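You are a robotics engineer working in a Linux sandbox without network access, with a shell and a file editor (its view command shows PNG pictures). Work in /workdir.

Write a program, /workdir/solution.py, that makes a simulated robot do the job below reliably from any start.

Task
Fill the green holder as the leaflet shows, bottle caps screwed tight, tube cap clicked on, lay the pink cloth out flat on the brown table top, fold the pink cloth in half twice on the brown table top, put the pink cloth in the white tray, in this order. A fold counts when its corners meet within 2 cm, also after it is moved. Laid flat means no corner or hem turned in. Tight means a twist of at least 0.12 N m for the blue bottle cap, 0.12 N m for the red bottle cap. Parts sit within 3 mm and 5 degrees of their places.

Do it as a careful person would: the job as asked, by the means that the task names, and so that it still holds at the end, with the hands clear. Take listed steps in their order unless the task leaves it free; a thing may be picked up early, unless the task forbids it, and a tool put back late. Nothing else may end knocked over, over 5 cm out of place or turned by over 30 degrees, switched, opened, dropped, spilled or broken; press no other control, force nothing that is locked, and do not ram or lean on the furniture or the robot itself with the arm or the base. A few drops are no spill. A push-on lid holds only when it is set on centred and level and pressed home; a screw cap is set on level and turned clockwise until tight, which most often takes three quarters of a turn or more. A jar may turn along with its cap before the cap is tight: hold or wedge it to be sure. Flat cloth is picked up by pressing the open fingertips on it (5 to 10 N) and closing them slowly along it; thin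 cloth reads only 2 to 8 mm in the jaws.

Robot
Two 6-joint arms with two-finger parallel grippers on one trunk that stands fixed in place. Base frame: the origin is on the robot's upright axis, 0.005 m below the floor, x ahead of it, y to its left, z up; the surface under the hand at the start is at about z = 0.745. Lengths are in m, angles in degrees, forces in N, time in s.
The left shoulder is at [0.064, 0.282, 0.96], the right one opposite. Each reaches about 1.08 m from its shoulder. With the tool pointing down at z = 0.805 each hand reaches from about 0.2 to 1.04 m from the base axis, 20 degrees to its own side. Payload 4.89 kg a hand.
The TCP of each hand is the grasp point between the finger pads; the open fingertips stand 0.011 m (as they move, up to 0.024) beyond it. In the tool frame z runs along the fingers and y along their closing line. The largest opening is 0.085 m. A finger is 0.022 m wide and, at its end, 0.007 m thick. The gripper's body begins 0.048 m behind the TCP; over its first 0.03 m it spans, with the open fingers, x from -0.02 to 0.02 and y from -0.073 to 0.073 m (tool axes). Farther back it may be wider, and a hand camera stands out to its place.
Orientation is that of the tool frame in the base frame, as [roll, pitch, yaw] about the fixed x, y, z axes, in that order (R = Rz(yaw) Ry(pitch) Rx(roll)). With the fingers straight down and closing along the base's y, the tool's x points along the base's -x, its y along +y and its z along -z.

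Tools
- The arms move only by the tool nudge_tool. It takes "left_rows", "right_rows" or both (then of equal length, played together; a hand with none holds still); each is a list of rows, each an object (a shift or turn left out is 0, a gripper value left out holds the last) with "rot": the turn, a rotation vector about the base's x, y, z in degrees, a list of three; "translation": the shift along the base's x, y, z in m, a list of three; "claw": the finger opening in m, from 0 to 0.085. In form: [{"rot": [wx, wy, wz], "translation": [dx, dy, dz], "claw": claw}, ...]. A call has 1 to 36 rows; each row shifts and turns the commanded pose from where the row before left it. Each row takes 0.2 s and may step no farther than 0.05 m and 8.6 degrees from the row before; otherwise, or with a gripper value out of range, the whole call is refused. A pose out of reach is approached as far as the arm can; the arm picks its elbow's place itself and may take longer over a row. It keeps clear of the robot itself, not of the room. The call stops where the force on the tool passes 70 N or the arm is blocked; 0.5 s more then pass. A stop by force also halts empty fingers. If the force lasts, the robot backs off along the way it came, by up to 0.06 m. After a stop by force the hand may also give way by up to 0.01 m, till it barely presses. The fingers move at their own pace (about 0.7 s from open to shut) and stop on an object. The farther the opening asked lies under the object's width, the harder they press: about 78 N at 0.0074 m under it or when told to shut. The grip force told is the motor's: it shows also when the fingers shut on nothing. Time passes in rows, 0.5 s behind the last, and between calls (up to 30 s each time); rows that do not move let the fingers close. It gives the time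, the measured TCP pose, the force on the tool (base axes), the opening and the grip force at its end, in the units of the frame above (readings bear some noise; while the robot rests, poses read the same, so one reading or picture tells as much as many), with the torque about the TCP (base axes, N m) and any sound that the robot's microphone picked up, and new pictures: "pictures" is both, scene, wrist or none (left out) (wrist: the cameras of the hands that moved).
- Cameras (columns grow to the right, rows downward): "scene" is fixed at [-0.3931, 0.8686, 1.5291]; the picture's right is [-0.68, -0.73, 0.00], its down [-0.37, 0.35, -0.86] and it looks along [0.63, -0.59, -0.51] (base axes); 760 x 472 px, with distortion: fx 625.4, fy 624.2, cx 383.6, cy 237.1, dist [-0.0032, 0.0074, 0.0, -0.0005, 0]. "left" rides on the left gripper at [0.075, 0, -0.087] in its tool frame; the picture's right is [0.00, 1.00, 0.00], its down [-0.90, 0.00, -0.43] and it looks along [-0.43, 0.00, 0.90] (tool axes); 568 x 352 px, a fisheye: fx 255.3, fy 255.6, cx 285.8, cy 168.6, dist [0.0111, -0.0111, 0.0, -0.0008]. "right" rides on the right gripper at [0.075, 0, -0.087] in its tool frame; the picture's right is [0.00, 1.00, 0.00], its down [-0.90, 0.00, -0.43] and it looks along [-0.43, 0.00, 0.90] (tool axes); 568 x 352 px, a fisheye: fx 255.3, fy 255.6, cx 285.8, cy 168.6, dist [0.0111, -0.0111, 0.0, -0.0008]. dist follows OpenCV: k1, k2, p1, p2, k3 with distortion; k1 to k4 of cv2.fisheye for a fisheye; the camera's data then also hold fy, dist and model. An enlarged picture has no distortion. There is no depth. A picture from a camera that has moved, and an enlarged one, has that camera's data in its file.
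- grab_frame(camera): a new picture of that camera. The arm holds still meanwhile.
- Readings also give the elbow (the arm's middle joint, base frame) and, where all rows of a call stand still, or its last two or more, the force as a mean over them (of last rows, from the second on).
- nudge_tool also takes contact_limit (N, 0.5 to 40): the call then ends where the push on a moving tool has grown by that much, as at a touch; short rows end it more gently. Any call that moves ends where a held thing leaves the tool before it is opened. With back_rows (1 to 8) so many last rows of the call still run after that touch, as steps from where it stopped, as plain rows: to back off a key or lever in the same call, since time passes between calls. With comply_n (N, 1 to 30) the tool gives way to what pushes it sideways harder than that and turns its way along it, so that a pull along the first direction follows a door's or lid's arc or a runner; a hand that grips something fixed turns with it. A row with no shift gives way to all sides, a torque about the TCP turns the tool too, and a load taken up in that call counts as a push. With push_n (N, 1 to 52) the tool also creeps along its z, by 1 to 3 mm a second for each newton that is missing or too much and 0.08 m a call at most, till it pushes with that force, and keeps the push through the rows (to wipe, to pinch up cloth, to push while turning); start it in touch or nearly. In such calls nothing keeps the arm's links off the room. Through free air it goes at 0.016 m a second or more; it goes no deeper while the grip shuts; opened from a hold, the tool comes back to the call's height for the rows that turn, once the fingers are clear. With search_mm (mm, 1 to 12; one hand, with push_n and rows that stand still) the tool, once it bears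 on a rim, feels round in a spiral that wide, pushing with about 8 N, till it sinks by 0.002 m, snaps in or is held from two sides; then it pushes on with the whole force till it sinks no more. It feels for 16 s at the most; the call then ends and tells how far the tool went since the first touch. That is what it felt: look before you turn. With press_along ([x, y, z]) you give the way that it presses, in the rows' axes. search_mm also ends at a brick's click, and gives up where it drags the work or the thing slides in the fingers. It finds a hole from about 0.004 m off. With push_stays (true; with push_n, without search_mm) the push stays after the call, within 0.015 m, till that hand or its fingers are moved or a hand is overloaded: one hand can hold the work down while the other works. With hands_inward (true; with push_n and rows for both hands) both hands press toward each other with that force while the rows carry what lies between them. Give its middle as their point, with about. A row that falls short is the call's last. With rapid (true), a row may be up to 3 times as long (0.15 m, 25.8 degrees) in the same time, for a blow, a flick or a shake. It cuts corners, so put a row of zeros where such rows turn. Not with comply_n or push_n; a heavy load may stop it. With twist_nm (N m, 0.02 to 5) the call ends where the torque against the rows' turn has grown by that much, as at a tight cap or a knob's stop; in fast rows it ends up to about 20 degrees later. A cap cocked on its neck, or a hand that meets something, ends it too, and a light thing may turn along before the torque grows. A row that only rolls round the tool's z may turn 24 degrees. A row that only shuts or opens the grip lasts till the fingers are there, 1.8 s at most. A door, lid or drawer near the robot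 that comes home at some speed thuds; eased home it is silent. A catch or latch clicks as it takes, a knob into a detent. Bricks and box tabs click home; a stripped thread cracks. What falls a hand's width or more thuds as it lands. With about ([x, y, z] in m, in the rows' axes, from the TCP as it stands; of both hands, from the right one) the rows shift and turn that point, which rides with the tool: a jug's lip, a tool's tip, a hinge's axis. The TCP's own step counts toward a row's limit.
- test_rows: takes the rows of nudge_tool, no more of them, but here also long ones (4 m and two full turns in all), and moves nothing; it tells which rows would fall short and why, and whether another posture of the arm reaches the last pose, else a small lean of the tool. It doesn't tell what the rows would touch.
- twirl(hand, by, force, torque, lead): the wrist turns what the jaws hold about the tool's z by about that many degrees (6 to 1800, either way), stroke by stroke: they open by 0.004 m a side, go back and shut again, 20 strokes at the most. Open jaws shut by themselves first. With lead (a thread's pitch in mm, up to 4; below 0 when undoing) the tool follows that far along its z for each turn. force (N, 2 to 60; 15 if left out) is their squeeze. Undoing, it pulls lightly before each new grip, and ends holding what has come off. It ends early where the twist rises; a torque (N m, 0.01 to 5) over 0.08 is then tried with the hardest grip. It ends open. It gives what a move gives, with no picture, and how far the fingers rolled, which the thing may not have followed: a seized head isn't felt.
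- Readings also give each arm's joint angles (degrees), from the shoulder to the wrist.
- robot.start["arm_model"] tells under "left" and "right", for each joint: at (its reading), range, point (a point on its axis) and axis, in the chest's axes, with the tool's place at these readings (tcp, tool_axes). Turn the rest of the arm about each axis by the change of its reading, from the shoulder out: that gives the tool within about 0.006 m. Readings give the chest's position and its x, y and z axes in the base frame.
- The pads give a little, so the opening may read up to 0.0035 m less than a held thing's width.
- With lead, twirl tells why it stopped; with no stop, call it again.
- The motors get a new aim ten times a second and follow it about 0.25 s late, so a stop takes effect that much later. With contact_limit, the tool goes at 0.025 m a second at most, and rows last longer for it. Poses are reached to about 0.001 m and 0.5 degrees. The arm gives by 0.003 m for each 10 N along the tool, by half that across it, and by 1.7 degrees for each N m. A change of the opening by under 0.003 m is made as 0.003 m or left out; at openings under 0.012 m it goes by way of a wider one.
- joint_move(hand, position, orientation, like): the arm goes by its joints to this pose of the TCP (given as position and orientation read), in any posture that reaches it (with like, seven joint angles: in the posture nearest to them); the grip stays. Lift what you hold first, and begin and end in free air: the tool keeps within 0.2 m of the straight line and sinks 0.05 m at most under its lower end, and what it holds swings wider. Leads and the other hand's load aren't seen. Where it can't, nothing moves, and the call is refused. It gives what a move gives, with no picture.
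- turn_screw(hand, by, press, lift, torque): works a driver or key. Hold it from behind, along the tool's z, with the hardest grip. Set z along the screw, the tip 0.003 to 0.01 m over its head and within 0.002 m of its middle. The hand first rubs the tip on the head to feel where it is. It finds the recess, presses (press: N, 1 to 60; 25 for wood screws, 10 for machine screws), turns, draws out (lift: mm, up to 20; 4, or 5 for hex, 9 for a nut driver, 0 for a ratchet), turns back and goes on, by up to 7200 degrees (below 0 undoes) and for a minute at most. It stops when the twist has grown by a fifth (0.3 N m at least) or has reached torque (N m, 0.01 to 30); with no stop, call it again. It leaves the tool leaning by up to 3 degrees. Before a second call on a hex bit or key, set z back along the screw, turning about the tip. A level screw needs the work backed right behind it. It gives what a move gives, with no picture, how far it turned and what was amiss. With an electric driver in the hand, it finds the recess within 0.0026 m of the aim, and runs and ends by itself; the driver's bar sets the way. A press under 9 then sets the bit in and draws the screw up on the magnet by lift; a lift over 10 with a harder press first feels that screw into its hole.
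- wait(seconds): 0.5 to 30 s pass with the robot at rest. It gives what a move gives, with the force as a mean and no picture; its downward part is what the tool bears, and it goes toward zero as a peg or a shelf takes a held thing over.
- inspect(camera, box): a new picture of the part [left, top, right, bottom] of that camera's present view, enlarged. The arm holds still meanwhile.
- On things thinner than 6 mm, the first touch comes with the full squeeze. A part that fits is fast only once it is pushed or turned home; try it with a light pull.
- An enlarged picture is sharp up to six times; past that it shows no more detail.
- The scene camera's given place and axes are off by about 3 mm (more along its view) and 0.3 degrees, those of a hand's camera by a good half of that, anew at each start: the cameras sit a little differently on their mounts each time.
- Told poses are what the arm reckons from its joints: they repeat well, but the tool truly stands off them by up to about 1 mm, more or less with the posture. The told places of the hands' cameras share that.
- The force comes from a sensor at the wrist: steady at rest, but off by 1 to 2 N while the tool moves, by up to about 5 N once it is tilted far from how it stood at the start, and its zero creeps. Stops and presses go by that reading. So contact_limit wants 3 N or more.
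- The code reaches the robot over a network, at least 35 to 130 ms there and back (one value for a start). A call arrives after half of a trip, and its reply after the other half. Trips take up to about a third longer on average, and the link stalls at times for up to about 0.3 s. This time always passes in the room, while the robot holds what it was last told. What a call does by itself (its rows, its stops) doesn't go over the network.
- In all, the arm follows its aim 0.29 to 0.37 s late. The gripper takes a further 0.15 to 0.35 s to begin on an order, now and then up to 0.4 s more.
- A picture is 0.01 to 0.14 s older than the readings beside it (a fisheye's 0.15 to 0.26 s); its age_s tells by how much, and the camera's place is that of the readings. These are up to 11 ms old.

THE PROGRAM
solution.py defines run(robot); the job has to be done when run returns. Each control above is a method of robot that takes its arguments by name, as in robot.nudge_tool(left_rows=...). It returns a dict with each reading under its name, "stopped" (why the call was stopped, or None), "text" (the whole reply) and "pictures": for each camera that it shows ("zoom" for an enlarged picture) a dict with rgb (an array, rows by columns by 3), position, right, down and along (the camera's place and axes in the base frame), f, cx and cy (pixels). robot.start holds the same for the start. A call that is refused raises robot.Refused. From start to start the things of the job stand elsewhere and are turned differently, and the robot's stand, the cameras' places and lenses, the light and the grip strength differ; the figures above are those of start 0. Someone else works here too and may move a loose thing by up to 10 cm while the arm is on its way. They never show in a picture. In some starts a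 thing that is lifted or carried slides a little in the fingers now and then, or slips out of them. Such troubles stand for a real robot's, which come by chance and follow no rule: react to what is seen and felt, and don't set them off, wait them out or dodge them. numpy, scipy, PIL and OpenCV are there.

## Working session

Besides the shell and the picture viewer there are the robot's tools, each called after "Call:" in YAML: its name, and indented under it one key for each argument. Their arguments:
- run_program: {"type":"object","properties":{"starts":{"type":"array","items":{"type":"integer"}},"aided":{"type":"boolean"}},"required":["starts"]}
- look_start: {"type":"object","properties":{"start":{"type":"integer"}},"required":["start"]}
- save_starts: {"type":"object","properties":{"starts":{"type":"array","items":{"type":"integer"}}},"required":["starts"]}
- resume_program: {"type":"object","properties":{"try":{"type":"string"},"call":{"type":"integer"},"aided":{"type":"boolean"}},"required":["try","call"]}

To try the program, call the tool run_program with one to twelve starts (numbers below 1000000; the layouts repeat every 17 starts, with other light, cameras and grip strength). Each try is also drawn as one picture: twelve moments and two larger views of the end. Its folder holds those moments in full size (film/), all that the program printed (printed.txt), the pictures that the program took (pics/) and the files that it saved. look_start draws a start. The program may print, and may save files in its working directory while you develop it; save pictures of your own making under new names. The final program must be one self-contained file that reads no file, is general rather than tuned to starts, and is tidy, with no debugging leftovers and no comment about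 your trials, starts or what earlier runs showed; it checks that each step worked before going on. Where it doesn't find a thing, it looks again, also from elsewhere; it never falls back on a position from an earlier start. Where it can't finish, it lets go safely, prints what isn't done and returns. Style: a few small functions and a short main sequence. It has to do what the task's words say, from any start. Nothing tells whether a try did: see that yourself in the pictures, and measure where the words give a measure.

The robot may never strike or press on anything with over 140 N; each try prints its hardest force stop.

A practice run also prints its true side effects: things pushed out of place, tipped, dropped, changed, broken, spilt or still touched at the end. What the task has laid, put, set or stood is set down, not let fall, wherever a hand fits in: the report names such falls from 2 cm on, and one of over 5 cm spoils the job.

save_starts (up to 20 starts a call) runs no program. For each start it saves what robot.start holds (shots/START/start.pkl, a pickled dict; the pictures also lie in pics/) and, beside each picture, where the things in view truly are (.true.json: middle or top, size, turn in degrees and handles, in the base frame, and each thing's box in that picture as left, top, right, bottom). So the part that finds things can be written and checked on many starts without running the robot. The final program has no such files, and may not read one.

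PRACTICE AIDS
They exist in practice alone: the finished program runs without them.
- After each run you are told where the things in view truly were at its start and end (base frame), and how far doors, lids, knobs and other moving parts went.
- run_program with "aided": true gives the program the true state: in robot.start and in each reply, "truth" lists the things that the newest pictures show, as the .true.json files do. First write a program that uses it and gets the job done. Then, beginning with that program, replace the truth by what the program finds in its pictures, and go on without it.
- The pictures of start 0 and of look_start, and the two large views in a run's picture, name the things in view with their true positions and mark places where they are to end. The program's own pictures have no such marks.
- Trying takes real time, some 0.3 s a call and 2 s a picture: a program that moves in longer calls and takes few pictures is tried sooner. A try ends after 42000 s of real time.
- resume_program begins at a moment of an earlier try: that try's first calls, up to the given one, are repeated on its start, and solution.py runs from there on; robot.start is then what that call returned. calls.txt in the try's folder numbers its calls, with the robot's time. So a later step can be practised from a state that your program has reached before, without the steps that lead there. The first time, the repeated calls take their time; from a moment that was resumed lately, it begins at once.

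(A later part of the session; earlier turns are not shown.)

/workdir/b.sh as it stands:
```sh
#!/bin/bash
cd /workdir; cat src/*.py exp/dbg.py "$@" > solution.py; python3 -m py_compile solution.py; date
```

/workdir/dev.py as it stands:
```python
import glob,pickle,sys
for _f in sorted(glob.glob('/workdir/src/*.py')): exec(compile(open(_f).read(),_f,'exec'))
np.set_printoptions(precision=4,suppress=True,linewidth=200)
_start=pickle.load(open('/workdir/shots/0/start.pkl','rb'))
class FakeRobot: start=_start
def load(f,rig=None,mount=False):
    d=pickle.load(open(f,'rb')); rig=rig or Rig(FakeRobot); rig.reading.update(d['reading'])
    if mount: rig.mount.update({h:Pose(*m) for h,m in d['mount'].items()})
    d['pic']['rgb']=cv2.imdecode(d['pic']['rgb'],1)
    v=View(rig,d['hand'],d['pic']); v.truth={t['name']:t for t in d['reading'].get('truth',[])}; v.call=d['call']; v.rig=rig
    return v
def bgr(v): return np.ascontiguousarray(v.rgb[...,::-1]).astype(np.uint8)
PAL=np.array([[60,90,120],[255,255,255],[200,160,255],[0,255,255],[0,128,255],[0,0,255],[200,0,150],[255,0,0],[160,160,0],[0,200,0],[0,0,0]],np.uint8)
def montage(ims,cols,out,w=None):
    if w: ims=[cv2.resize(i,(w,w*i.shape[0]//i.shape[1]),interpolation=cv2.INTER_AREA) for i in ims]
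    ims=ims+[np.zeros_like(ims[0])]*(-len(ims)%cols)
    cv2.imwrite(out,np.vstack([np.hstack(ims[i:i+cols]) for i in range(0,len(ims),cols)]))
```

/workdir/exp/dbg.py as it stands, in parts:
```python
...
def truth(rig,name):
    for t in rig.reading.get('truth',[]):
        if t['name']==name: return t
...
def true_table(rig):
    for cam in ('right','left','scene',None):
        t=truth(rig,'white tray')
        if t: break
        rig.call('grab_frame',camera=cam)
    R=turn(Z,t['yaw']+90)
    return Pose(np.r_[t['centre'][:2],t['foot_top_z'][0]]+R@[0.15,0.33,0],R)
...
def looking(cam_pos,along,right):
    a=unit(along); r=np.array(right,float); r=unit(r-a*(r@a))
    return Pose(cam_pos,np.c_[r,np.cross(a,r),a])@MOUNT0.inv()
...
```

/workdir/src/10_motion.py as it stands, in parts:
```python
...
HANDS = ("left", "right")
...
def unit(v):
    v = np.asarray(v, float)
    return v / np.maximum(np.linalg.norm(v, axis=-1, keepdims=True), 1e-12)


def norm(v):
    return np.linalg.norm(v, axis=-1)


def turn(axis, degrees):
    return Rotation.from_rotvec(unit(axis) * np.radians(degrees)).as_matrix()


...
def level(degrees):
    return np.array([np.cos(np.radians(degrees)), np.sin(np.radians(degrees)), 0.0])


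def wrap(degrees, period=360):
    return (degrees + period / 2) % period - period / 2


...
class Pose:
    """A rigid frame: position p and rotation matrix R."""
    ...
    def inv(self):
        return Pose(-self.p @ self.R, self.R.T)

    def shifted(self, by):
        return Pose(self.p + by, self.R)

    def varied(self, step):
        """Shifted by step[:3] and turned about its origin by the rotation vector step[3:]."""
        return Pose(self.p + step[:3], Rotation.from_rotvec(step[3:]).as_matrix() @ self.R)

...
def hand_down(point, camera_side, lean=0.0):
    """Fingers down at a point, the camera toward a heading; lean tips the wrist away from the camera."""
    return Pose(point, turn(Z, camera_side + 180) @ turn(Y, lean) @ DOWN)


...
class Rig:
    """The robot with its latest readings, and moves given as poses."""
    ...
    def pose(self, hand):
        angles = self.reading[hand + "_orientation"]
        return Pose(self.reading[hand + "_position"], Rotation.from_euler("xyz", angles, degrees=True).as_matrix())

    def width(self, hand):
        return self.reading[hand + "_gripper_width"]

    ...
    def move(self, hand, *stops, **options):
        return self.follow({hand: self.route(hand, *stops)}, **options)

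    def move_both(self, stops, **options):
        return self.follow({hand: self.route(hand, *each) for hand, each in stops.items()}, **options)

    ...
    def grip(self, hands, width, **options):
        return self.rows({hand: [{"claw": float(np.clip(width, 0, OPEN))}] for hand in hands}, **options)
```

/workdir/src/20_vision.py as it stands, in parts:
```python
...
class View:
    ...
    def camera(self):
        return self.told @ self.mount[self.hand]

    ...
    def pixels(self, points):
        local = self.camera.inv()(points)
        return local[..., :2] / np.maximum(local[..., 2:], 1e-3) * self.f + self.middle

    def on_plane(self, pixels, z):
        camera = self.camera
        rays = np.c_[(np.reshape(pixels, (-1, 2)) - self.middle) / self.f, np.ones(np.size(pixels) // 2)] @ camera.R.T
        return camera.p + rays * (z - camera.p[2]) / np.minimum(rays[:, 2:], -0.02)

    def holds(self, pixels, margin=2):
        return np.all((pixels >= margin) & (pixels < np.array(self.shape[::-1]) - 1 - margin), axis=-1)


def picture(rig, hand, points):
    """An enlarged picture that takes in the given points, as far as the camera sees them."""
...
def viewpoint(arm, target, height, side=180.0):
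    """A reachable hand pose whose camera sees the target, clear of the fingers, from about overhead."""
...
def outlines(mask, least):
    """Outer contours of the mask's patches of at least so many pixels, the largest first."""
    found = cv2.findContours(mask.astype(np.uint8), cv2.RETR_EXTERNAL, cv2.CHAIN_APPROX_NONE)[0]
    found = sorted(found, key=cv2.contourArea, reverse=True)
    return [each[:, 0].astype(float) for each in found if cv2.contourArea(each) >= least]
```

```bash
cd /workdir && cat > exp/e5.py <<'E'
def run(robot):
    rig=Rig(robot)
    T=true_table(rig); z0=T.p[2]
    def fingers(h):
        w=rig.width(h)/2+0.016
        return picture(rig,h,rig.pose(h)(np.array([[x,y,z] for x in(-.014,.014) for y in(-w,w) for z in(-.012,.03)])))
    for h in HANDS: fingers(h)
    rig.grip(HANDS,0.04)
    for h in HANDS: fingers(h)
    rig.grip(HANDS,0.085)
    H=T([-0.053,0.31,0.03])
    rig.move('right',hand_down([0.5,-0.45,1.05],180))
    box=np.array([H+[0,0.15,0],H-[0,0.15,0],H+[0.04,0,0],H-[0.04,0,0]])
    for side,h,off in ((180,0.30,[-0.03,0,0]),(180,0.22,[-0.03,0,0]),(180,0.22,[-0.13,0,0]),(90,0.22,[0,0.08,0]),(90,0.22,[0,-0.02,0]),(270,0.22,[0,-0.08,0]),(270,0.22,[0,0.02,0])):
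        p=viewpoint(rig.arm['left'],H+off,h,side) if off[0]>-.1 else hand_down(H+[-0.06,0,0.13],180)
        rig.move('left',p); picture(rig,'left',box)
    if T.p[0]>0.9:
        # right hand looks at the left one from the side
        L=hand_down([0.6,0.1,1.0],180); 
        rig.move_both({'left':[L],'right':[looking([0.6,-0.22,1.06],[0,1,0],[1,0,0])]})
        pts=L.p+np.array([[.13,0,-.04],[-.13,0,.22]])
        picture(rig,'right',pts)
        rig.move('left',hand_down([0.6,0.1,1.0],90)); picture(rig,'right',pts)
        rig.grip(['left'],0.024); picture(rig,'right',pts)
E
./b.sh exp/e5.py
```

```text
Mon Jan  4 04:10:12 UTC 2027
```

Call:
run_program:
  starts: [0,3,7,16,20,45]
  aided: true

```text
start 0: the program ran to its end; ended at 22 s after 21 calls; force stops 0; side effects: none; picture: runs/010_start0/film.png
truly, at the start (base frame, m): cleaner dropper bottle middle [0.561, 0.352, 0.786], turned 115.0 degrees; anti-static dropper bottle middle [0.578, 0.288, 0.786], turned 144.0 degrees; yellow dusting brush middle [0.502, 0.246, 0.752], turned 94.0 degrees; purple swab tube middle [0.445, 0.389, 0.781], turned -179.0 degrees; orange dust blower middle [0.478, 0.055, 0.791], turned 39.0 degrees; teal polishing block middle [0.612, 0.113, 0.771], turned -70.0 degrees; blue bottle cap middle [0.64, 0.057, 0.757], turned 42.0 degrees; red bottle cap middle [0.622, 0.224, 0.757], turned -147.0 degrees; white tube cap middle [0.551, 0.164, 0.753], turned -112.0 degrees; pink cloth middle [0.674, -0.115, 0.762], its own corners [[0.675, -0.05, 0.746], [0.745, -0.127, 0.746], [0.755, -0.22, 0.746], [0.593, -0.125, 0.746]], 31% lying open; brown table top top [0.764, -0.073, 0.745], turned -85.0 degrees; tray top [0.644, -0.415, 0.749],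 turned -85.0 degrees; white tray middle [0.644, -0.415, 0.755], turned -85.0 degrees; wiping kit leaflet middle [0.933, 0.184, 0.878], turned -72.0 degrees
truly, at the end (base frame, m): cleaner dropper bottle middle [0.561, 0.352, 0.786], turned 115.0 degrees; anti-static dropper bottle middle [0.578, 0.288, 0.786], turned 144.0 degrees; yellow dusting brush middle [0.502, 0.246, 0.752], turned 94.0 degrees; purple swab tube middle [0.445, 0.389, 0.781], turned -179.0 degrees; orange dust blower middle [0.478, 0.055, 0.791], turned 39.0 degrees; teal polishing block middle [0.612, 0.113, 0.771], turned -70.0 degrees; blue bottle cap middle [0.64, 0.057, 0.757], turned 42.0 degrees; red bottle cap middle [0.622, 0.224, 0.757], turned -147.0 degrees; white tube cap middle [0.551, 0.164, 0.753], turned -112.0 degrees; pink cloth middle [0.674, -0.115, 0.762], its own corners [[0.675, -0.05, 0.746], [0.745, -0.127, 0.746], [0.755, -0.22, 0.746], [0.593, -0.125, 0.746]], 31% lying open; brown table top top [0.764, -0.073, 0.745], turned -85.0 degrees; tray top [0.644, -0.415, 0.749], turned -85.0 degrees; wiping kit leaflet middle [0.933, 0.184, 0.878], turned -72.0 degrees; white tray middle [0.644, -0.415, 0.755], turned -85.0 degrees

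start 3: the program ran to its end; ended at 22 s after 21 calls; force stops 0; side effects: none; picture: runs/010_start3/film.png
truly, at the start (base frame, m): cleaner dropper bottle middle [0.531, 0.426, 0.776], turned -77.0 degrees; anti-static dropper bottle middle [0.576, 0.209, 0.776], turned 166.0 degrees; yellow dusting brush middle [0.51, 0.246, 0.743], turned 108.0 degrees; purple swab tube middle [0.587, 0.093, 0.772], turned 38.0 degrees; orange dust blower middle [0.507, -0.009, 0.782], turned -54.0 degrees; teal polishing block middle [0.456, 0.164, 0.762], turned -180.0 degrees; blue bottle cap middle [0.621, -0.009, 0.747], turned -100.0 degrees; red bottle cap middle [0.574, 0.507, 0.747], turned -122.0 degrees; white tube cap middle [0.539, 0.08, 0.744], turned 7.0 degrees; pink cloth middle [0.717, -0.079, 0.753], its own corners [[0.717, -0.016, 0.737], [0.78, -0.111, 0.746], [0.793, -0.164, 0.737], [0.651, -0.083, 0.737]], 26% lying open; brown table top top [0.783, -0.023, 0.736], turned -85.0 degrees; tray top [0.66, -0.364, 0.74], turned -85.0 degrees; wiping kit leaflet middle [0.906, 0.167, 0.868], turned -84.0 degrees; white tray middle [0.66, -0.364, 0.746], turned -85.0 degrees
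truly, at the end (base frame, m): cleaner dropper bottle middle [0.531, 0.426, 0.776], turned -77.0 degrees; anti-static dropper bottle middle [0.576, 0.209, 0.776], turned 166.0 degrees; yellow dusting brush middle [0.51, 0.246, 0.743], turned 108.0 degrees; purple swab tube middle [0.587, 0.093, 0.772], turned 38.0 degrees; orange dust blower middle [0.507, -0.009, 0.782], turned -54.0 degrees; teal polishing block middle [0.456, 0.164, 0.762], turned -180.0 degrees; blue bottle cap middle [0.621, -0.009, 0.747], turned -100.0 degrees; red bottle cap middle [0.574, 0.507, 0.747], turned -122.0 degrees; white tube cap middle [0.539, 0.08, 0.744], turned 7.0 degrees; pink cloth middle [0.717, -0.079, 0.753], its own corners [[0.717, -0.016, 0.737], [0.78, -0.111, 0.746], [0.793, -0.164, 0.737], [0.651, -0.083, 0.737]], 26% lying open; brown table top top [0.783, -0.023, 0.736], turned -85.0 degrees; tray top [0.66, -0.364, 0.74], turned -85.0 degrees; wiping kit leaflet middle [0.906, 0.167, 0.868], turned -84.0 degrees; white tray middle [0.66, -0.364, 0.746], turned -85.0 degrees

start 7: the program ran to its end; ended at 24 s after 21 calls; force stops 0; side effects: none; picture: runs/010_start7/film.png
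truly, at the start (base frame, m): cleaner dropper bottle middle [0.802, 0.005, 0.777], turned 20.0 degrees; anti-static dropper bottle middle [0.735, 0.086, 0.777], turned -100.0 degrees; yellow dusting brush middle [0.544, 0.223, 0.744], turned 90.0 degrees; purple swab tube middle [0.691, 0.259, 0.773], turned 140.0 degrees; orange dust blower middle [0.704, 0.453, 0.783], turned 63.0 degrees; teal polishing block middle [0.553, 0.08, 0.763], turned 152.0 degrees; blue bottle cap middle [0.569, 0.339, 0.748], turned 88.0 degrees; red bottle cap middle [0.616, 0.304, 0.748], turned 95.0 degrees; white tube cap middle [0.708, 0.137, 0.745], turned 24.0 degrees; pink cloth middle [0.729, -0.089, 0.755], its own corners [[0.739, -0.032, 0.738], [0.792, -0.121, 0.742], [0.794, -0.203, 0.738], [0.667, -0.07, 0.738]], 30% lying open; brown table top top [0.824, -0.085, 0.737], turned -89.0 degrees; tray top [0.678, -0.416, 0.741], turned -89.0 degrees; white tray middle [0.678, -0.416, 0.747], turned -89.0 degrees
truly, at the end (base frame, m): cleaner dropper bottle middle [0.802, 0.005, 0.777], turned 20.0 degrees; anti-static dropper bottle middle [0.735, 0.086, 0.777], turned -100.0 degrees; yellow dusting brush middle [0.544, 0.223, 0.744], turned 90.0 degrees; purple swab tube middle [0.691, 0.259, 0.773], turned 140.0 degrees; orange dust blower middle [0.704, 0.453, 0.783], turned 63.0 degrees; teal polishing block middle [0.553, 0.08, 0.763], turned 152.0 degrees; blue bottle cap middle [0.569, 0.339, 0.748], turned 88.0 degrees; red bottle cap middle [0.616, 0.304, 0.748], turned 95.0 degrees; white tube cap middle [0.708, 0.137, 0.745], turned 24.0 degrees; pink cloth middle [0.729, -0.089, 0.755], its own corners [[0.739, -0.032, 0.738], [0.792, -0.121, 0.742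], [0.794, -0.203, 0.738], [0.667, -0.07, 0.738]], 30% lying open; brown table top top [0.824, -0.085, 0.737], turned -89.0 degrees; tray top [0.678, -0.416, 0.741], turned -89.0 degrees; white tray middle [0.678, -0.416, 0.747], turned -89.0 degrees; wiping kit leaflet middle [1.048, 0.05, 0.87], turned -92.0 degrees

start 16: the program ran to its end; ended at 34 s after 27 calls; force stops 0; side effects: none; picture: runs/010_start16/film.png
truly, at the start (base frame, m): cleaner dropper bottle middle [0.761, 0.275, 0.79], turned -137.0 degrees; anti-static dropper bottle middle [0.808, 0.044, 0.79], turned -107.0 degrees; yellow dusting brush middle [0.712, 0.451, 0.756], turned 66.0 degrees; purple swab tube middle [0.656, 0.341, 0.785], turned 130.0 degrees; orange dust blower middle [0.789, 0.5, 0.795], turned -82.0 degrees; teal polishing block middle [0.72, 0.061, 0.775], turned -55.0 degrees; blue bottle cap middle [0.621, 0.415, 0.761], turned 4.0 degrees; red bottle cap middle [0.658, 0.096, 0.761], turned -96.0 degrees; white tube cap middle [0.721, 0.144, 0.757], turned 35.0 degrees; pink cloth middle [0.875, -0.044, 0.767], its own corners [[0.882, 0.018, 0.75], [0.942, -0.072, 0.751], [0.945, -0.146, 0.75], [0.815, -0.04, 0.75]], 29% lying open; brown table top top [0.915, -0.018, 0.75], turned -88.0 degrees; tray top [0.778, -0.353, 0.753], turned -88.0 degrees; white tray middle [0.778, -0.353, 0.759], turned -88.0 degrees
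truly, at the end (base frame, m): cleaner dropper bottle middle [0.761, 0.275, 0.79], turned -137.0 degrees; anti-static dropper bottle middle [0.808, 0.044, 0.79], turned -107.0 degrees; yellow dusting brush middle [0.712, 0.451, 0.756], turned 66.0 degrees; purple swab tube middle [0.656, 0.341, 0.785], turned 130.0 degrees; orange dust blower middle [0.789, 0.5, 0.795], turned -82.0 degrees; teal polishing block middle [0.72, 0.061, 0.775], turned -55.0 degrees; blue bottle cap middle [0.621, 0.415, 0.761], turned 4.0 degrees; red bottle cap middle [0.658, 0.096, 0.761], turned -96.0 degrees; white tube cap middle [0.721, 0.144, 0.757], turned 35.0 degrees; pink cloth middle [0.875, -0.044, 0.767], its own corners [[0.882, 0.018, 0.75], [0.942, -0.072, 0.751], [0.945, -0.146, 0.75], [0.815, -0.04, 0.75]], 29% lying open; tray top [0.778, -0.353, 0.753], turned -88.0 degrees; white tray middle [0.778, -0.353, 0.759], turned -88.0 degrees

start 20: the program ran to its end; ended at 22 s after 21 calls; force stops 0; side effects: none; picture: runs/010_start20/film.png
truly, at the start (base frame, m): cleaner dropper bottle middle [0.531, 0.426, 0.776], turned -77.0 degrees; anti-static dropper bottle middle [0.576, 0.209, 0.776], turned 166.0 degrees; yellow dusting brush middle [0.51, 0.246, 0.743], turned 108.0 degrees; purple swab tube middle [0.587, 0.093, 0.772], turned 38.0 degrees; orange dust blower middle [0.507, -0.009, 0.782], turned -54.0 degrees; teal polishing block middle [0.456, 0.164, 0.762], turned -180.0 degrees; blue bottle cap middle [0.621, -0.009, 0.747], turned -100.0 degrees; red bottle cap middle [0.574, 0.507, 0.747], turned -122.0 degrees; white tube cap middle [0.539, 0.08, 0.744], turned 7.0 degrees; pink cloth middle [0.717, -0.079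, 0.753], its own corners [[0.717, -0.016, 0.737], [0.78, -0.111, 0.746], [0.793, -0.164, 0.737], [0.651, -0.083, 0.737]], 26% lying open; brown table top top [0.783, -0.023, 0.736], turned -85.0 degrees; tray top [0.66, -0.364, 0.74], turned -85.0 degrees; white tray middle [0.66, -0.364, 0.746], turned -85.0 degrees; wiping kit leaflet middle [0.906, 0.167, 0.868], turned -84.0 degrees
truly, at the end (base frame, m): cleaner dropper bottle middle [0.531, 0.426, 0.776], turned -77.0 degrees; anti-static dropper bottle middle [0.576, 0.209, 0.776], turned 166.0 degrees; yellow dusting brush middle [0.51, 0.246, 0.743], turned 108.0 degrees; purple swab tube middle [0.587, 0.093, 0.772], turned 38.0 degrees; orange dust blower middle [0.507, -0.009, 0.782], turned -54.0 degrees; teal polishing block middle [0.456, 0.164, 0.762], turned -180.0 degrees; blue bottle cap middle [0.621, -0.009, 0.747], turned -100.0 degrees; red bottle cap middle [0.574, 0.507, 0.747], turned -122.0 degrees; white tube cap middle [0.539, 0.08, 0.744], turned 7.0 degrees; pink cloth middle [0.717, -0.079, 0.753], its own corners [[0.717, -0.016, 0.737], [0.78, -0.111, 0.746], [0.793, -0.164, 0.737], [0.651, -0.083, 0.737]], 26% lying open; brown table top top [0.783, -0.023, 0.736], turned -85.0 degrees; tray top [0.66, -0.364, 0.74], turned -85.0 degrees; wiping kit leaflet middle [0.906, 0.167, 0.868], turned -84.0 degrees; white tray middle [0.66, -0.364, 0.746], turned -85.0 degrees

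start 45: the program ran to its end; ended at 21 s after 21 calls; force stops 0; side effects: none; picture: runs/010_start45/film.png
truly, at the start (base frame, m): cleaner dropper bottle middle [0.575, 0.297, 0.771], turned 47.0 degrees; anti-static dropper bottle middle [0.669, 0.069, 0.771], turned 106.0 degrees; yellow dusting brush middle [0.49, 0.291, 0.737], turned 91.0 degrees; purple swab tube middle [0.583, 0.4, 0.766], turned -93.0 degrees; orange dust blower middle [0.547, 0.033, 0.776], turned 87.0 degrees; teal polishing block middle [0.6, 0.236, 0.756], turned -120.0 degrees; blue bottle cap middle [0.538, 0.136, 0.742], turned -5.0 degrees; red bottle cap middle [0.539, 0.199, 0.742], turned -71.0 degrees; white tube cap middle [0.464, 0.171, 0.738], turned 103.0 degrees; pink cloth middle [0.728, -0.08, 0.745], its own corners [[0.729, -0.019, 0.731], [0.794, -0.095, 0.731], [0.805, -0.187, 0.731], [0.666, -0.075, 0.733]], 31% lying open; brown table top top [0.776, -0.091, 0.73], turned -92.0 degrees; tray top [0.614, -0.415, 0.734], turned -92.0 degrees; wiping kit leaflet middle [0.903, 0.244, 0.863], turned -87.0 degrees; white tray middle [0.614, -0.415, 0.74], turned -92.0 degrees
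truly, at the end (base frame, m): cleaner dropper bottle middle [0.575, 0.297, 0.771], turned 47.0 degrees; anti-static dropper bottle middle [0.669, 0.069, 0.771], turned 106.0 degrees; yellow dusting brush middle [0.49, 0.291, 0.737], turned 91.0 degrees; purple swab tube middle [0.583, 0.4, 0.766], turned -93.0 degrees; orange dust blower middle [0.547, 0.033, 0.776], turned 87.0 degrees; teal polishing block middle [0.6, 0.236, 0.756], turned -120.0 degrees; blue bottle cap middle [0.538, 0.136, 0.742], turned -5.0 degrees; red bottle cap middle [0.539, 0.199, 0.742], turned -71.0 degrees; white tube cap middle [0.464, 0.171, 0.738], turned 103.0 degrees; pink cloth middle [0.728, -0.08, 0.745], its own corners [[0.729, -0.019, 0.731], [0.794, -0.095, 0.731], [0.805, -0.187, 0.731], [0.666, -0.075, 0.733]], 31% lying open; brown table top top [0.776, -0.091, 0.73], turned -92.0 degrees; tray top [0.614, -0.415, 0.734], turned -92.0 degrees; wiping kit leaflet middle [0.903, 0.244, 0.863], turned -87.0 degrees; white tray middle [0.614, -0.415, 0.74], turned -92.0 degrees
```

```bash
cd /workdir && python3 - <<'E'
from dev import *
vs=[load(f'runs/010_start16/view{i:03d}.pkl') for i in (0,2,11,12,13)]+[load('runs/010_start3/view001.pkl')]
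montage([np.uint8(255*(bgr(v)/255)**.6) for v in vs],3,'v/a.png')
E
```

```text
(no output)
```

View /workdir/v/a.png

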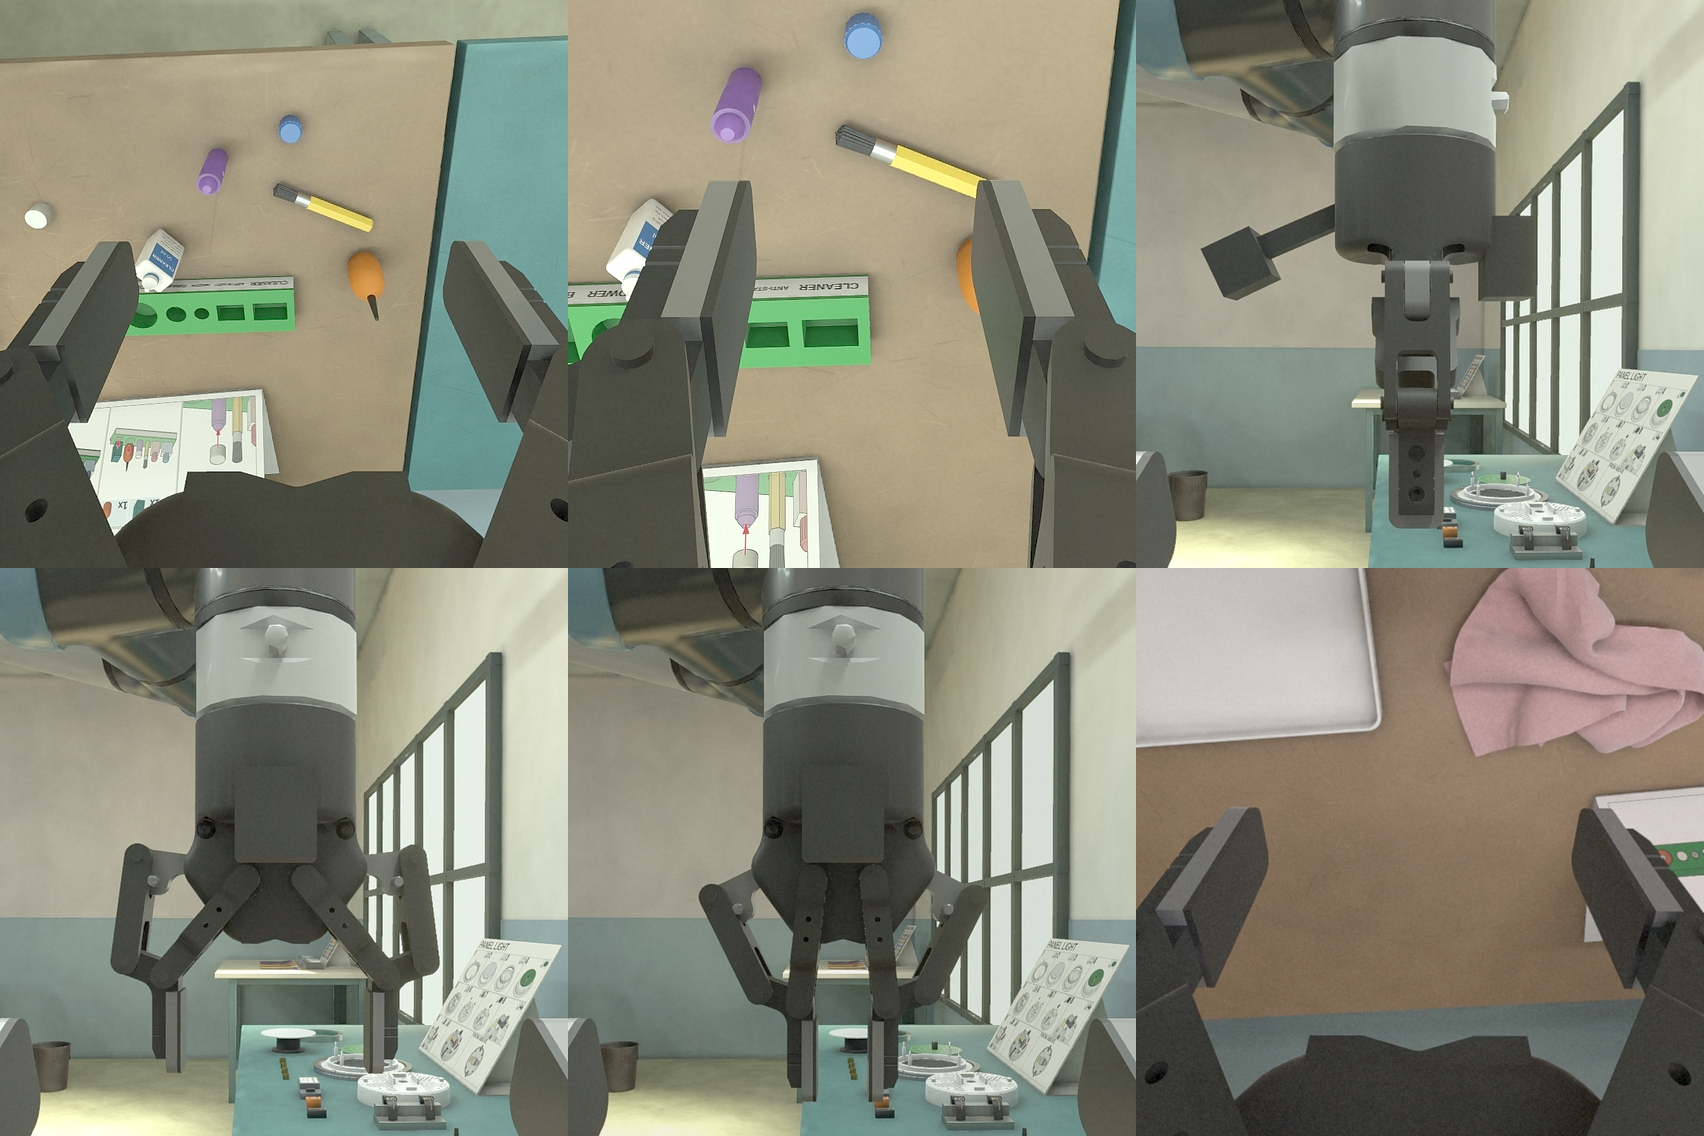

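```bash
cd /workdir && python3 - <<'E'
from dev import *
def back(v,px,axis,val=0):
    L=v.rig.pose('left'); c=L.inv()@v.camera
    r=np.c_[(np.array(px)-v.middle)/v.f,np.ones(len(px))]@c.R.T
    return np.round((c.p+r*(val-c.p[axis])/r[:,[axis]])*1000)
v=load('runs/010_start16/view011.pkl')
print(back(v,np.array([[1200,258],[1228,300],[1280,280],[1252,226],[1335,210],[1335,250],[1495,250],[1537,298],[1537,216],[1375,335],[1460,335],[1383,410],[1452,410],[1390,525],[1442,525],[1335,20],[1500,100]])-[1136,0],1).tolist())
v=load('runs/010_start16/view012.pkl')
print(back(v,np.array([[180,1072],[166,1072],[153,1055],[152,990],[112,968],[122,850],[185,850],[272,942],[196,700]])-[0,568],0).tolist())
v=load('runs/010_start16/view013.pkl')
print(back(v,np.array([[816,1101],[802,1101],[789,1085],[788,1018],[750,1000],[699,895],[710,884]])-[568,568],0).tolist())
E
cat > meas2.py <<'E'
from dev import *
def field(v):
    r=cv2.GaussianBlur(v.rgb,(0,0),0.7); return np.maximum(r[...,1]-np.maximum(r[...,0],r[...,2]),0)
D0=np.array([0.2578,0.0634]+[0.1003,0,0.013,0.0203, 0.0532,0,0.012,0.0162, 0.0184,0,0.0088,0.0088, -0.0123,0,0.012,0.012, -0.0553,0,0.02,0.02, -0.1034,0,0.021,0.0152])
def model(P):
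    pts=[];nr=[]
    def rect(cx,cy,hx,hy,s,n):
        for t in np.linspace(-.8,.8,n):
            for sg in(1,-1):
                pts.append([cx+sg*hx,cy+t*hy,0]);nr.append([s*sg,0,0]);pts.append([cx+t*hx,cy+sg*hy,0]);nr.append([0,s*sg,0])
    rect(0,0,P[5]/2,P[4]/2,1,20)
    for k in range(6):
        y,x,hx,hy=P[6+4*k:10+4*k]
        if k in(0,1,5): rect(x,y,hx,hy,-1,7)
        else:
            for a in range(0,360,12):
                d=level(a);pts.append([x+hx*d[0],y+hy*d[1],0]);nr.append(-d)
    T=Pose(P[:3],turn(Z,P[3])); return T(pts),np.array(nr)@T.R.T
out={}
for st in (0,3,7,16,20,45):
    rig=Rig(FakeRobot)
    vs=[load(f'runs/010_start{st}/view{i:03d}.pkl',rig) for i in range(4,11)]
    F=[field(v) for v in vs]
    z0=[t for v in vs for t in v.truth.values() if 'top' in t and 'brown' in t['name']][0]['top'][2]
    f=F[0]; c=outlines(f>0.6*np.percentile(f[f>10],70),500)[0]
    (cx,cy),(a,b),ang=cv2.minAreaRect(np.float32(vs[0].on_plane(c,z0+.03)[:,:2]*1000))
    P0=np.r_[cx/1000-.002,cy/1000,z0+.03,wrap(ang,90),D0,np.zeros(6)];P=P0.copy()
    def setm(P): rig.mount['left']=Pose().varied(P[-6:])
    for it,reach in enumerate((14,12,10,6,4,3,3)):
        setm(P); p,n=model(P); obs=[]
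        for v,f in zip(vs,F):
            px=v.pixels(p); nn=unit(v.pixels(p+1e-4*n)-px); tt=unit(v.pixels(p+1e-4*np.cross(Z,n))-px); nn=unit(nn-tt*np.sum(nn*tt,1,keepdims=True))
            t=np.arange(-reach,reach+.01,.25); g=(px[:,None]+nn[:,None]*t[:,None]).astype(np.float32)
            pr=cv2.remap(f,g[...,0],g[...,1],cv2.INTER_LINEAR); d=-ndimage.gaussian_filter1d(pr,3,axis=1,order=1)*4
            d*=pr>0.45*np.percentile(pr.max(1),50)
            k=d.argmax(1); ok=(d.max(1)>4)&v.holds(px,5)&(k>0)&(k<len(t)-1)
            obs.append((ok,px+nn*t[k][:,None],nn))
        def res(P):
            setm(P);p,n=model(P)
            return np.concatenate([np.sum((v.pixels(p)-o)*nn,1)[ok] for v,(ok,o,nn) in zip(vs,obs)]+[P[-6:-3]/0.002*.5,P[-3:]/0.003*.5,(P-P0)[4:30]*(30 if it>3 else 1e4)])
        s=least_squares(res,P,loss='soft_l1',f_scale=.3,x_scale=np.r_[1e-3,1e-3,1e-3,.1,[1e-3]*32],max_nfev=15);P=s.x
    t=[v.truth['brown table top'] for v in vs if 'brown table top' in v.truth][0]
    T=Pose(t['top'],turn(Z,t['yaw']+90))
    print(st,'res',round(np.median(abs(s.fun)),2),'inT',T.inv()(P[:3]),round(P[3]-t['yaw']-90,1),'LW',P[4:6]*1000,'mount',np.round(P[-6:-3]*1000,1),np.round(np.degrees(P[-3:]),2))
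    print('  ',np.round(P[6:30].reshape(6,4)[:,[0,2,3]]*1000,1).tolist())
    out[st]=P
pickle.dump(out,open('v/cal.pkl','wb'))
E
python3 meas2.py
```

```text
[[100.0, 0.0, -102.0], [87.0, 0.0, -83.0], [63.0, 0.0, -92.0], [76.0, 0.0, -117.0], [37.0, 0.0, -125.0], [37.0, 0.0, -106.0], [-37.0, 0.0, -106.0], [-56.0, 0.0, -84.0], [-56.0, 0.0, -122.0], [19.0, 0.0, -67.0], [-20.0, 0.0, -67.0], [15.0, 0.0, -32.0], [-17.0, 0.0, -32.0], [12.0, 0.0, 22.0], [-12.0, 0.0, 22.0], [37.0, 0.0, -213.0], [-39.0, 0.0, -175.0]]
[[0.0, -45.0, 12.0], [0.0, -52.0, 12.0], [0.0, -58.0, 4.0], [0.0, -58.0, -26.0], [0.0, -77.0, -36.0], [0.0, -73.0, -91.0], [0.0, -43.0, -91.0], [0.0, -3.0, -48.0], [0.0, -38.0, -161.0]]
[[0.0, -13.0, 26.0], [0.0, -20.0, 26.0], [0.0, -26.0, 18.0], [0.0, -27.0, -13.0], [0.0, -44.0, -21.0], [0.0, -68.0, -70.0], [0.0, -63.0, -75.0]]
0 res 0.46 inT [-0.0602  0.3141  0.0301] -0.2 LW [257.3885  63.6785] mount [-1.1  3.7 -9.7] [0.43 0.1  0.08]
   [[100.0, 12.9, 20.2], [53.0, 11.9, 16.0], [18.2, 8.7, 8.5], [-12.3, 11.8, 11.7], [-55.1, 19.7, 19.8], [-103.0, 20.8, 14.9]]
3 res 0.26 inT [-0.0584  0.3162  0.0265] -0.6 LW [253.3256  62.4144] mount [ 1.6  1.  -3.8] [-0.02  0.05  0.18]
   [[98.6, 12.7, 20.0], [52.2, 11.7, 15.9], [18.0, 8.6, 8.6], [-12.1, 11.7, 11.7], [-54.4, 19.7, 19.7], [-101.6, 20.3, 14.9]]
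7 res 0.25 inT [-0.0586  0.3148  0.0227] -0.4 LW [252.1567  62.1293] mount [ 2.9  1.5 -2. ] [ 0.03 -0.21  0.11]
   [[98.2, 12.5, 19.8], [52.3, 11.7, 15.8], [18.3, 8.6, 8.6], [-11.8, 11.6, 11.7], [-53.9, 19.5, 19.7], [-101.1, 20.6, 14.9]]
16 res 0.27 inT [-0.0608  0.3152  0.027 ] 0.2 LW [254.6458  62.803 ] mount [-2.   1.8 -4.6] [0.18 0.21 0.19]
   [[99.1, 12.9, 20.1], [52.6, 11.9, 15.9], [18.3, 8.8, 8.7], [-12.0, 11.8, 11.7], [-54.5, 19.8, 19.9], [-102.1, 20.8, 14.9]]
20 res 0.47 inT [-0.0579  0.3154  0.0284] -0.3 LW [253.9374  62.6659] mount [ 1.8  2.1 -2.5] [ 0.21 -0.05 -0.19]
   [[98.8, 12.8, 20.0], [52.5, 11.7, 15.9], [18.2, 8.6, 8.7], [-12.1, 11.7, 11.7], [-54.5, 19.7, 19.8], [-101.8, 20.9, 14.9]]
45 res 0.29 inT [-0.0526  0.3152  0.0276] -0.1 LW [254.6156  74.8378] mount [-1.2  0.7 -7.6] [0.38 0.42 0.07]
   [[99.1, 12.7, 20.1], [52.4, 11.8, 16.0], [18.0, 8.7, 8.7], [-12.3, 11.7, 11.7], [-54.8, 19.7, 19.9], [-102.1, 20.7, 14.8]]
```

```bash
cd /workdir
cat > src/30_fit.py <<'E'


# ---------------------------------------------------------------- fitting shapes to pictures

def solid(sections, offset=(0, 0, 0)):
    """Corner points of a convex body from its sections: (z, half x, half y, corner radius), in mm."""
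    c, s, _ = np.array([level(angle) for angle in np.arange(5.625, 360, 11.25)]).T
    rings = [np.c_[np.sign(c) * (a - r) + r * c, np.sign(s) * (b - r) + r * s, np.full(len(c), z)]
             for z, a, b, r in sections]
    return np.concatenate(rings) / 1000 + offset


def shadow(view, pose, solids):
    """The pixels that the solids cover."""
    mask = np.zeros(view.shape, np.uint8)
    for corners in solids:
        hull = cv2.convexHull(np.int32(np.clip(view.pixels(pose(corners)), -4000, 4000) * 16))
        cv2.fillConvexPoly(mask, hull, 1, shift=4)
    return mask


def silhouette(view, pose, solids):
    """Points of the solids' common outline in their own frame, each with a second one along the outline."""
    inside = cv2.erode(shadow(view, pose, solids), np.ones((5, 5), np.uint8))
    points, onward = [], []
    for corners in solids:
        spots = view.pixels(pose(corners))
        order = cv2.convexHull(np.float32(spots), returnPoints=False)[:, 0]
        order = np.r_[order, order[0]]
        run = np.r_[0, np.cumsum(norm(np.diff(spots[order], axis=0)))]
        marks = np.arange(0, run[-1] - 0.5, max(2.0, run[-1] / 150))
        for found, at in ((points, marks), (onward, marks + 0.5)):
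            found.append(np.stack([np.interp(at, run, axis) for axis in corners[order].T], axis=1))
    points, onward = np.concatenate(points), np.concatenate(onward)
    outer = sample(inside, view.pixels(pose(points))[:, None])[:, 0] == 0
    return points[outer], onward[outer]


def sample(image, spots):
    return cv2.remap(np.float32(image), *np.float32(spots).transpose(2, 0, 1), cv2.INTER_LINEAR,
                     borderMode=cv2.BORDER_REPLICATE)


def edges(view, mask, spots, normals, reach):
    """How far along each normal the mask ends at an edge of the picture; nan where it does not."""
    steps = np.arange(-reach - 3, reach + 3.01, 0.25)
    lines = spots[:, None] + normals[:, None] * steps[:, None]
    leaving = -ndimage.gaussian_filter1d(sample(mask, lines), 8, axis=1, order=1) * 20
    contrast = norm(ndimage.gaussian_filter1d(sample(np.sqrt(view.rgb), lines), 3, axis=1, order=1))
    score = (leaving > 0.5) * (abs(steps) <= reach) * contrast ** 0.5 / (1 + (steps / reach) ** 2)
    return np.where((score.max(axis=1) > 0) & view.holds(spots, 4), steps[score.argmax(axis=1)], np.nan)


def fit(view, mask, outline, pose, freedom, axes=np.eye(3), reaches=(0.006, 0.003, 0.0015, 0.001)):
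    """Shift and turn a shape till its outline lies on the mask's edges; gives the pose and the share that agrees.

    freedom tells how far it may go along (m) and about (degrees) the given axes.
    """
    scale = np.r_[freedom[:3], np.radians(freedom[3:])]
    placed = lambda u: pose.varied(((u * scale).reshape(2, 3) @ axes.T).ravel())
    u, grain = np.zeros(6), norm(pose.p - view.camera.p) / view.f
    for reach in reaches:
        points, onward = outline(placed(u))
        if len(points) < 12:
            return pose, 0.0
        spots = view.pixels(placed(u)(points))
        normals = unit(view.pixels(placed(u)(onward)) - spots)[:, ::-1] * (1, -1)
        gaps = edges(view, mask, spots, normals, max(reach / grain, 2.5))
        seen = ~np.isnan(gaps)
        goals = (spots + normals * gaps[:, None])[seen]
        misses = lambda u: np.sum((view.pixels(placed(u)(points[seen])) - goals) * normals[seen], axis=1)
        spread = max(reach / grain / 5, 0.5)
        u = least_squares(lambda u: np.r_[np.arcsinh(misses(u) / spread), u], u, max_nfev=12).x
    agreeing = np.sum(abs(misses(u)) < max(1.0, 0.0006 / grain))
    return placed(u), agreeing / max(view.holds(spots, 4).sum(), len(points) / 2)


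def fingertip(opening):
    """How far the fingertips stand beyond the TCP."""
    return np.sqrt(0.0571 ** 2 - (opening / 2 - 0.0054) ** 2) - 0.0324


def pads(opening):
    shape = [(-37, 11, 3.5, 0), (-4, 11, 3.5, 0), (-1.2, 9.8, 3.5, 0), (0, 7, 3.5, 0)]
    return [solid(shape, (0, side * (opening / 2 + 0.0035), fingertip(opening))) for side in (1, -1)]


def calibrate(rig, hand):
    """Correct the told place of a hand's camera by where it sees its own fingertips."""
    tool, solids = rig.pose(hand), pads(rig.width(hand))
    view = picture(rig, hand, tool(np.concatenate(pads(0.1) + pads(0.06))))

    def outline(pose):
        points, onward = silhouette(view, pose, solids)
        free = (abs(points[:, 1]) < abs(solids[0][:, 1]).min() + 0.003) | (points[:, 2] > solids[0][:, 2].max() - 0.006)
        free &= points[:, 2] > -0.015
        return points[free], onward[free]

    seen, share = fit(view, view.light < -0.15, outline, tool, (0.003, 0.003, 0.003, 0, 0, 0),
                      reaches=(0.005, 0.004, 0.002, 0.001, 0.001))
    if share > 0.5:
        rig.mount[hand] = view.told.inv() @ view.camera.shifted(tool.p - seen.p)
    return share > 0.5
E
cat > t1.py <<'E'
from dev import *
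ims=[]
import builtins
for st in (0,3,7,16,20,45):
  for k in (0,2,1,3):
    v=load(f'runs/010_start{st}/view{k:03d}.pkl'); rig=v.rig
    picture=lambda *a:v
    globals()['picture']=picture
    import dev; dev.picture=picture
    _fit=dev.fit
    def spy(*a,**kw):
        r=_fit(*a,**kw); spy.r=r; spy.o=a[2]; return r
    dev.fit=spy; m0=rig.mount[v.hand]; ok=calibrate(rig,v.hand); dev.fit=_fit
    print(st,v.hand,v.opening,round(spy.r[1],2),np.round(rig.mount[v.hand].p*1000,2),end=' | ' if k!=3 else '\n')
    rig.mount[v.hand]=m0
    if st in(16,3) and k in(0,2):
        im=cv2.resize(np.uint8(255*(bgr(v)/255)**.6),None,fx=3,fy=3)
        for q in v.pixels(spy.r[0](spy.o(spy.r[0])[0])): cv2.circle(im,tuple(int(a) for a in (q+.5)*3),1,(0,0,255),-1)
        ims.append(im[500:1300,:850])
montage(ims,2,'v/a.png')
E
python3 t1.py
```

```text
0 left 0.0853 0.82 [-0.27  0.96 -1.47] | 0 left 0.0403 0.88 [-0.51  0.74 -0.61] | 0 right 0.0853 0.67 [-2.51  0.14 -1.11] | 0 right 0.04 0.85 [-2.39 -0.14 -0.69]
3 left 0.0853 0.77 [ 1.83  0.15 -1.24] | 3 left 0.0401 0.91 [ 1.63  0.11 -0.49] | 3 right 0.0853 0.73 [0.24 0.05 0.44] | 3 right 0.0401 0.77 [ 0.   -0.31  0.77]
7 left 0.0852 0.85 [ 1.53  1.36 -3.94] | 7 left 0.0399 0.73 [ 1.49  1.48 -3.03] | 7 right 0.0852 0.78 [-0.45 -0.58  1.45] | 7 right 0.0399 0.87 [-0.03 -0.36  1.98]
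16 left 0.0853 0.85 [-1.32  0.18 -0.03] | 16 left 0.04 0.76 [-1.28  0.02  0.9 ] | 16 right 0.0853 0.9 [-0.09  0.16 -1.95] | 16 right 0.04 0.93 [ 0.18 -0.21 -1.37]
20 left 0.0851 0.57 [1.52 0.18 2.53] | 20 left 0.0399 0.85 [1.44 0.17 3.46] | 20 right 0.0851 0.78 [ 0.19 -0.82 -1.8 ] | 20 right 0.0399 0.91 [ 0.26 -0.92 -1.09]
45 left 0.0851 0.87 [ 0.04 -1.04 -2.96] | 45 left 0.0399 0.83 [ 0.01 -1.01 -1.93] | 45 right 0.0851 0.85 [-0.74  1.42  0.19] | 45 right 0.0399 0.88 [-0.95  1.31  0.92]
```

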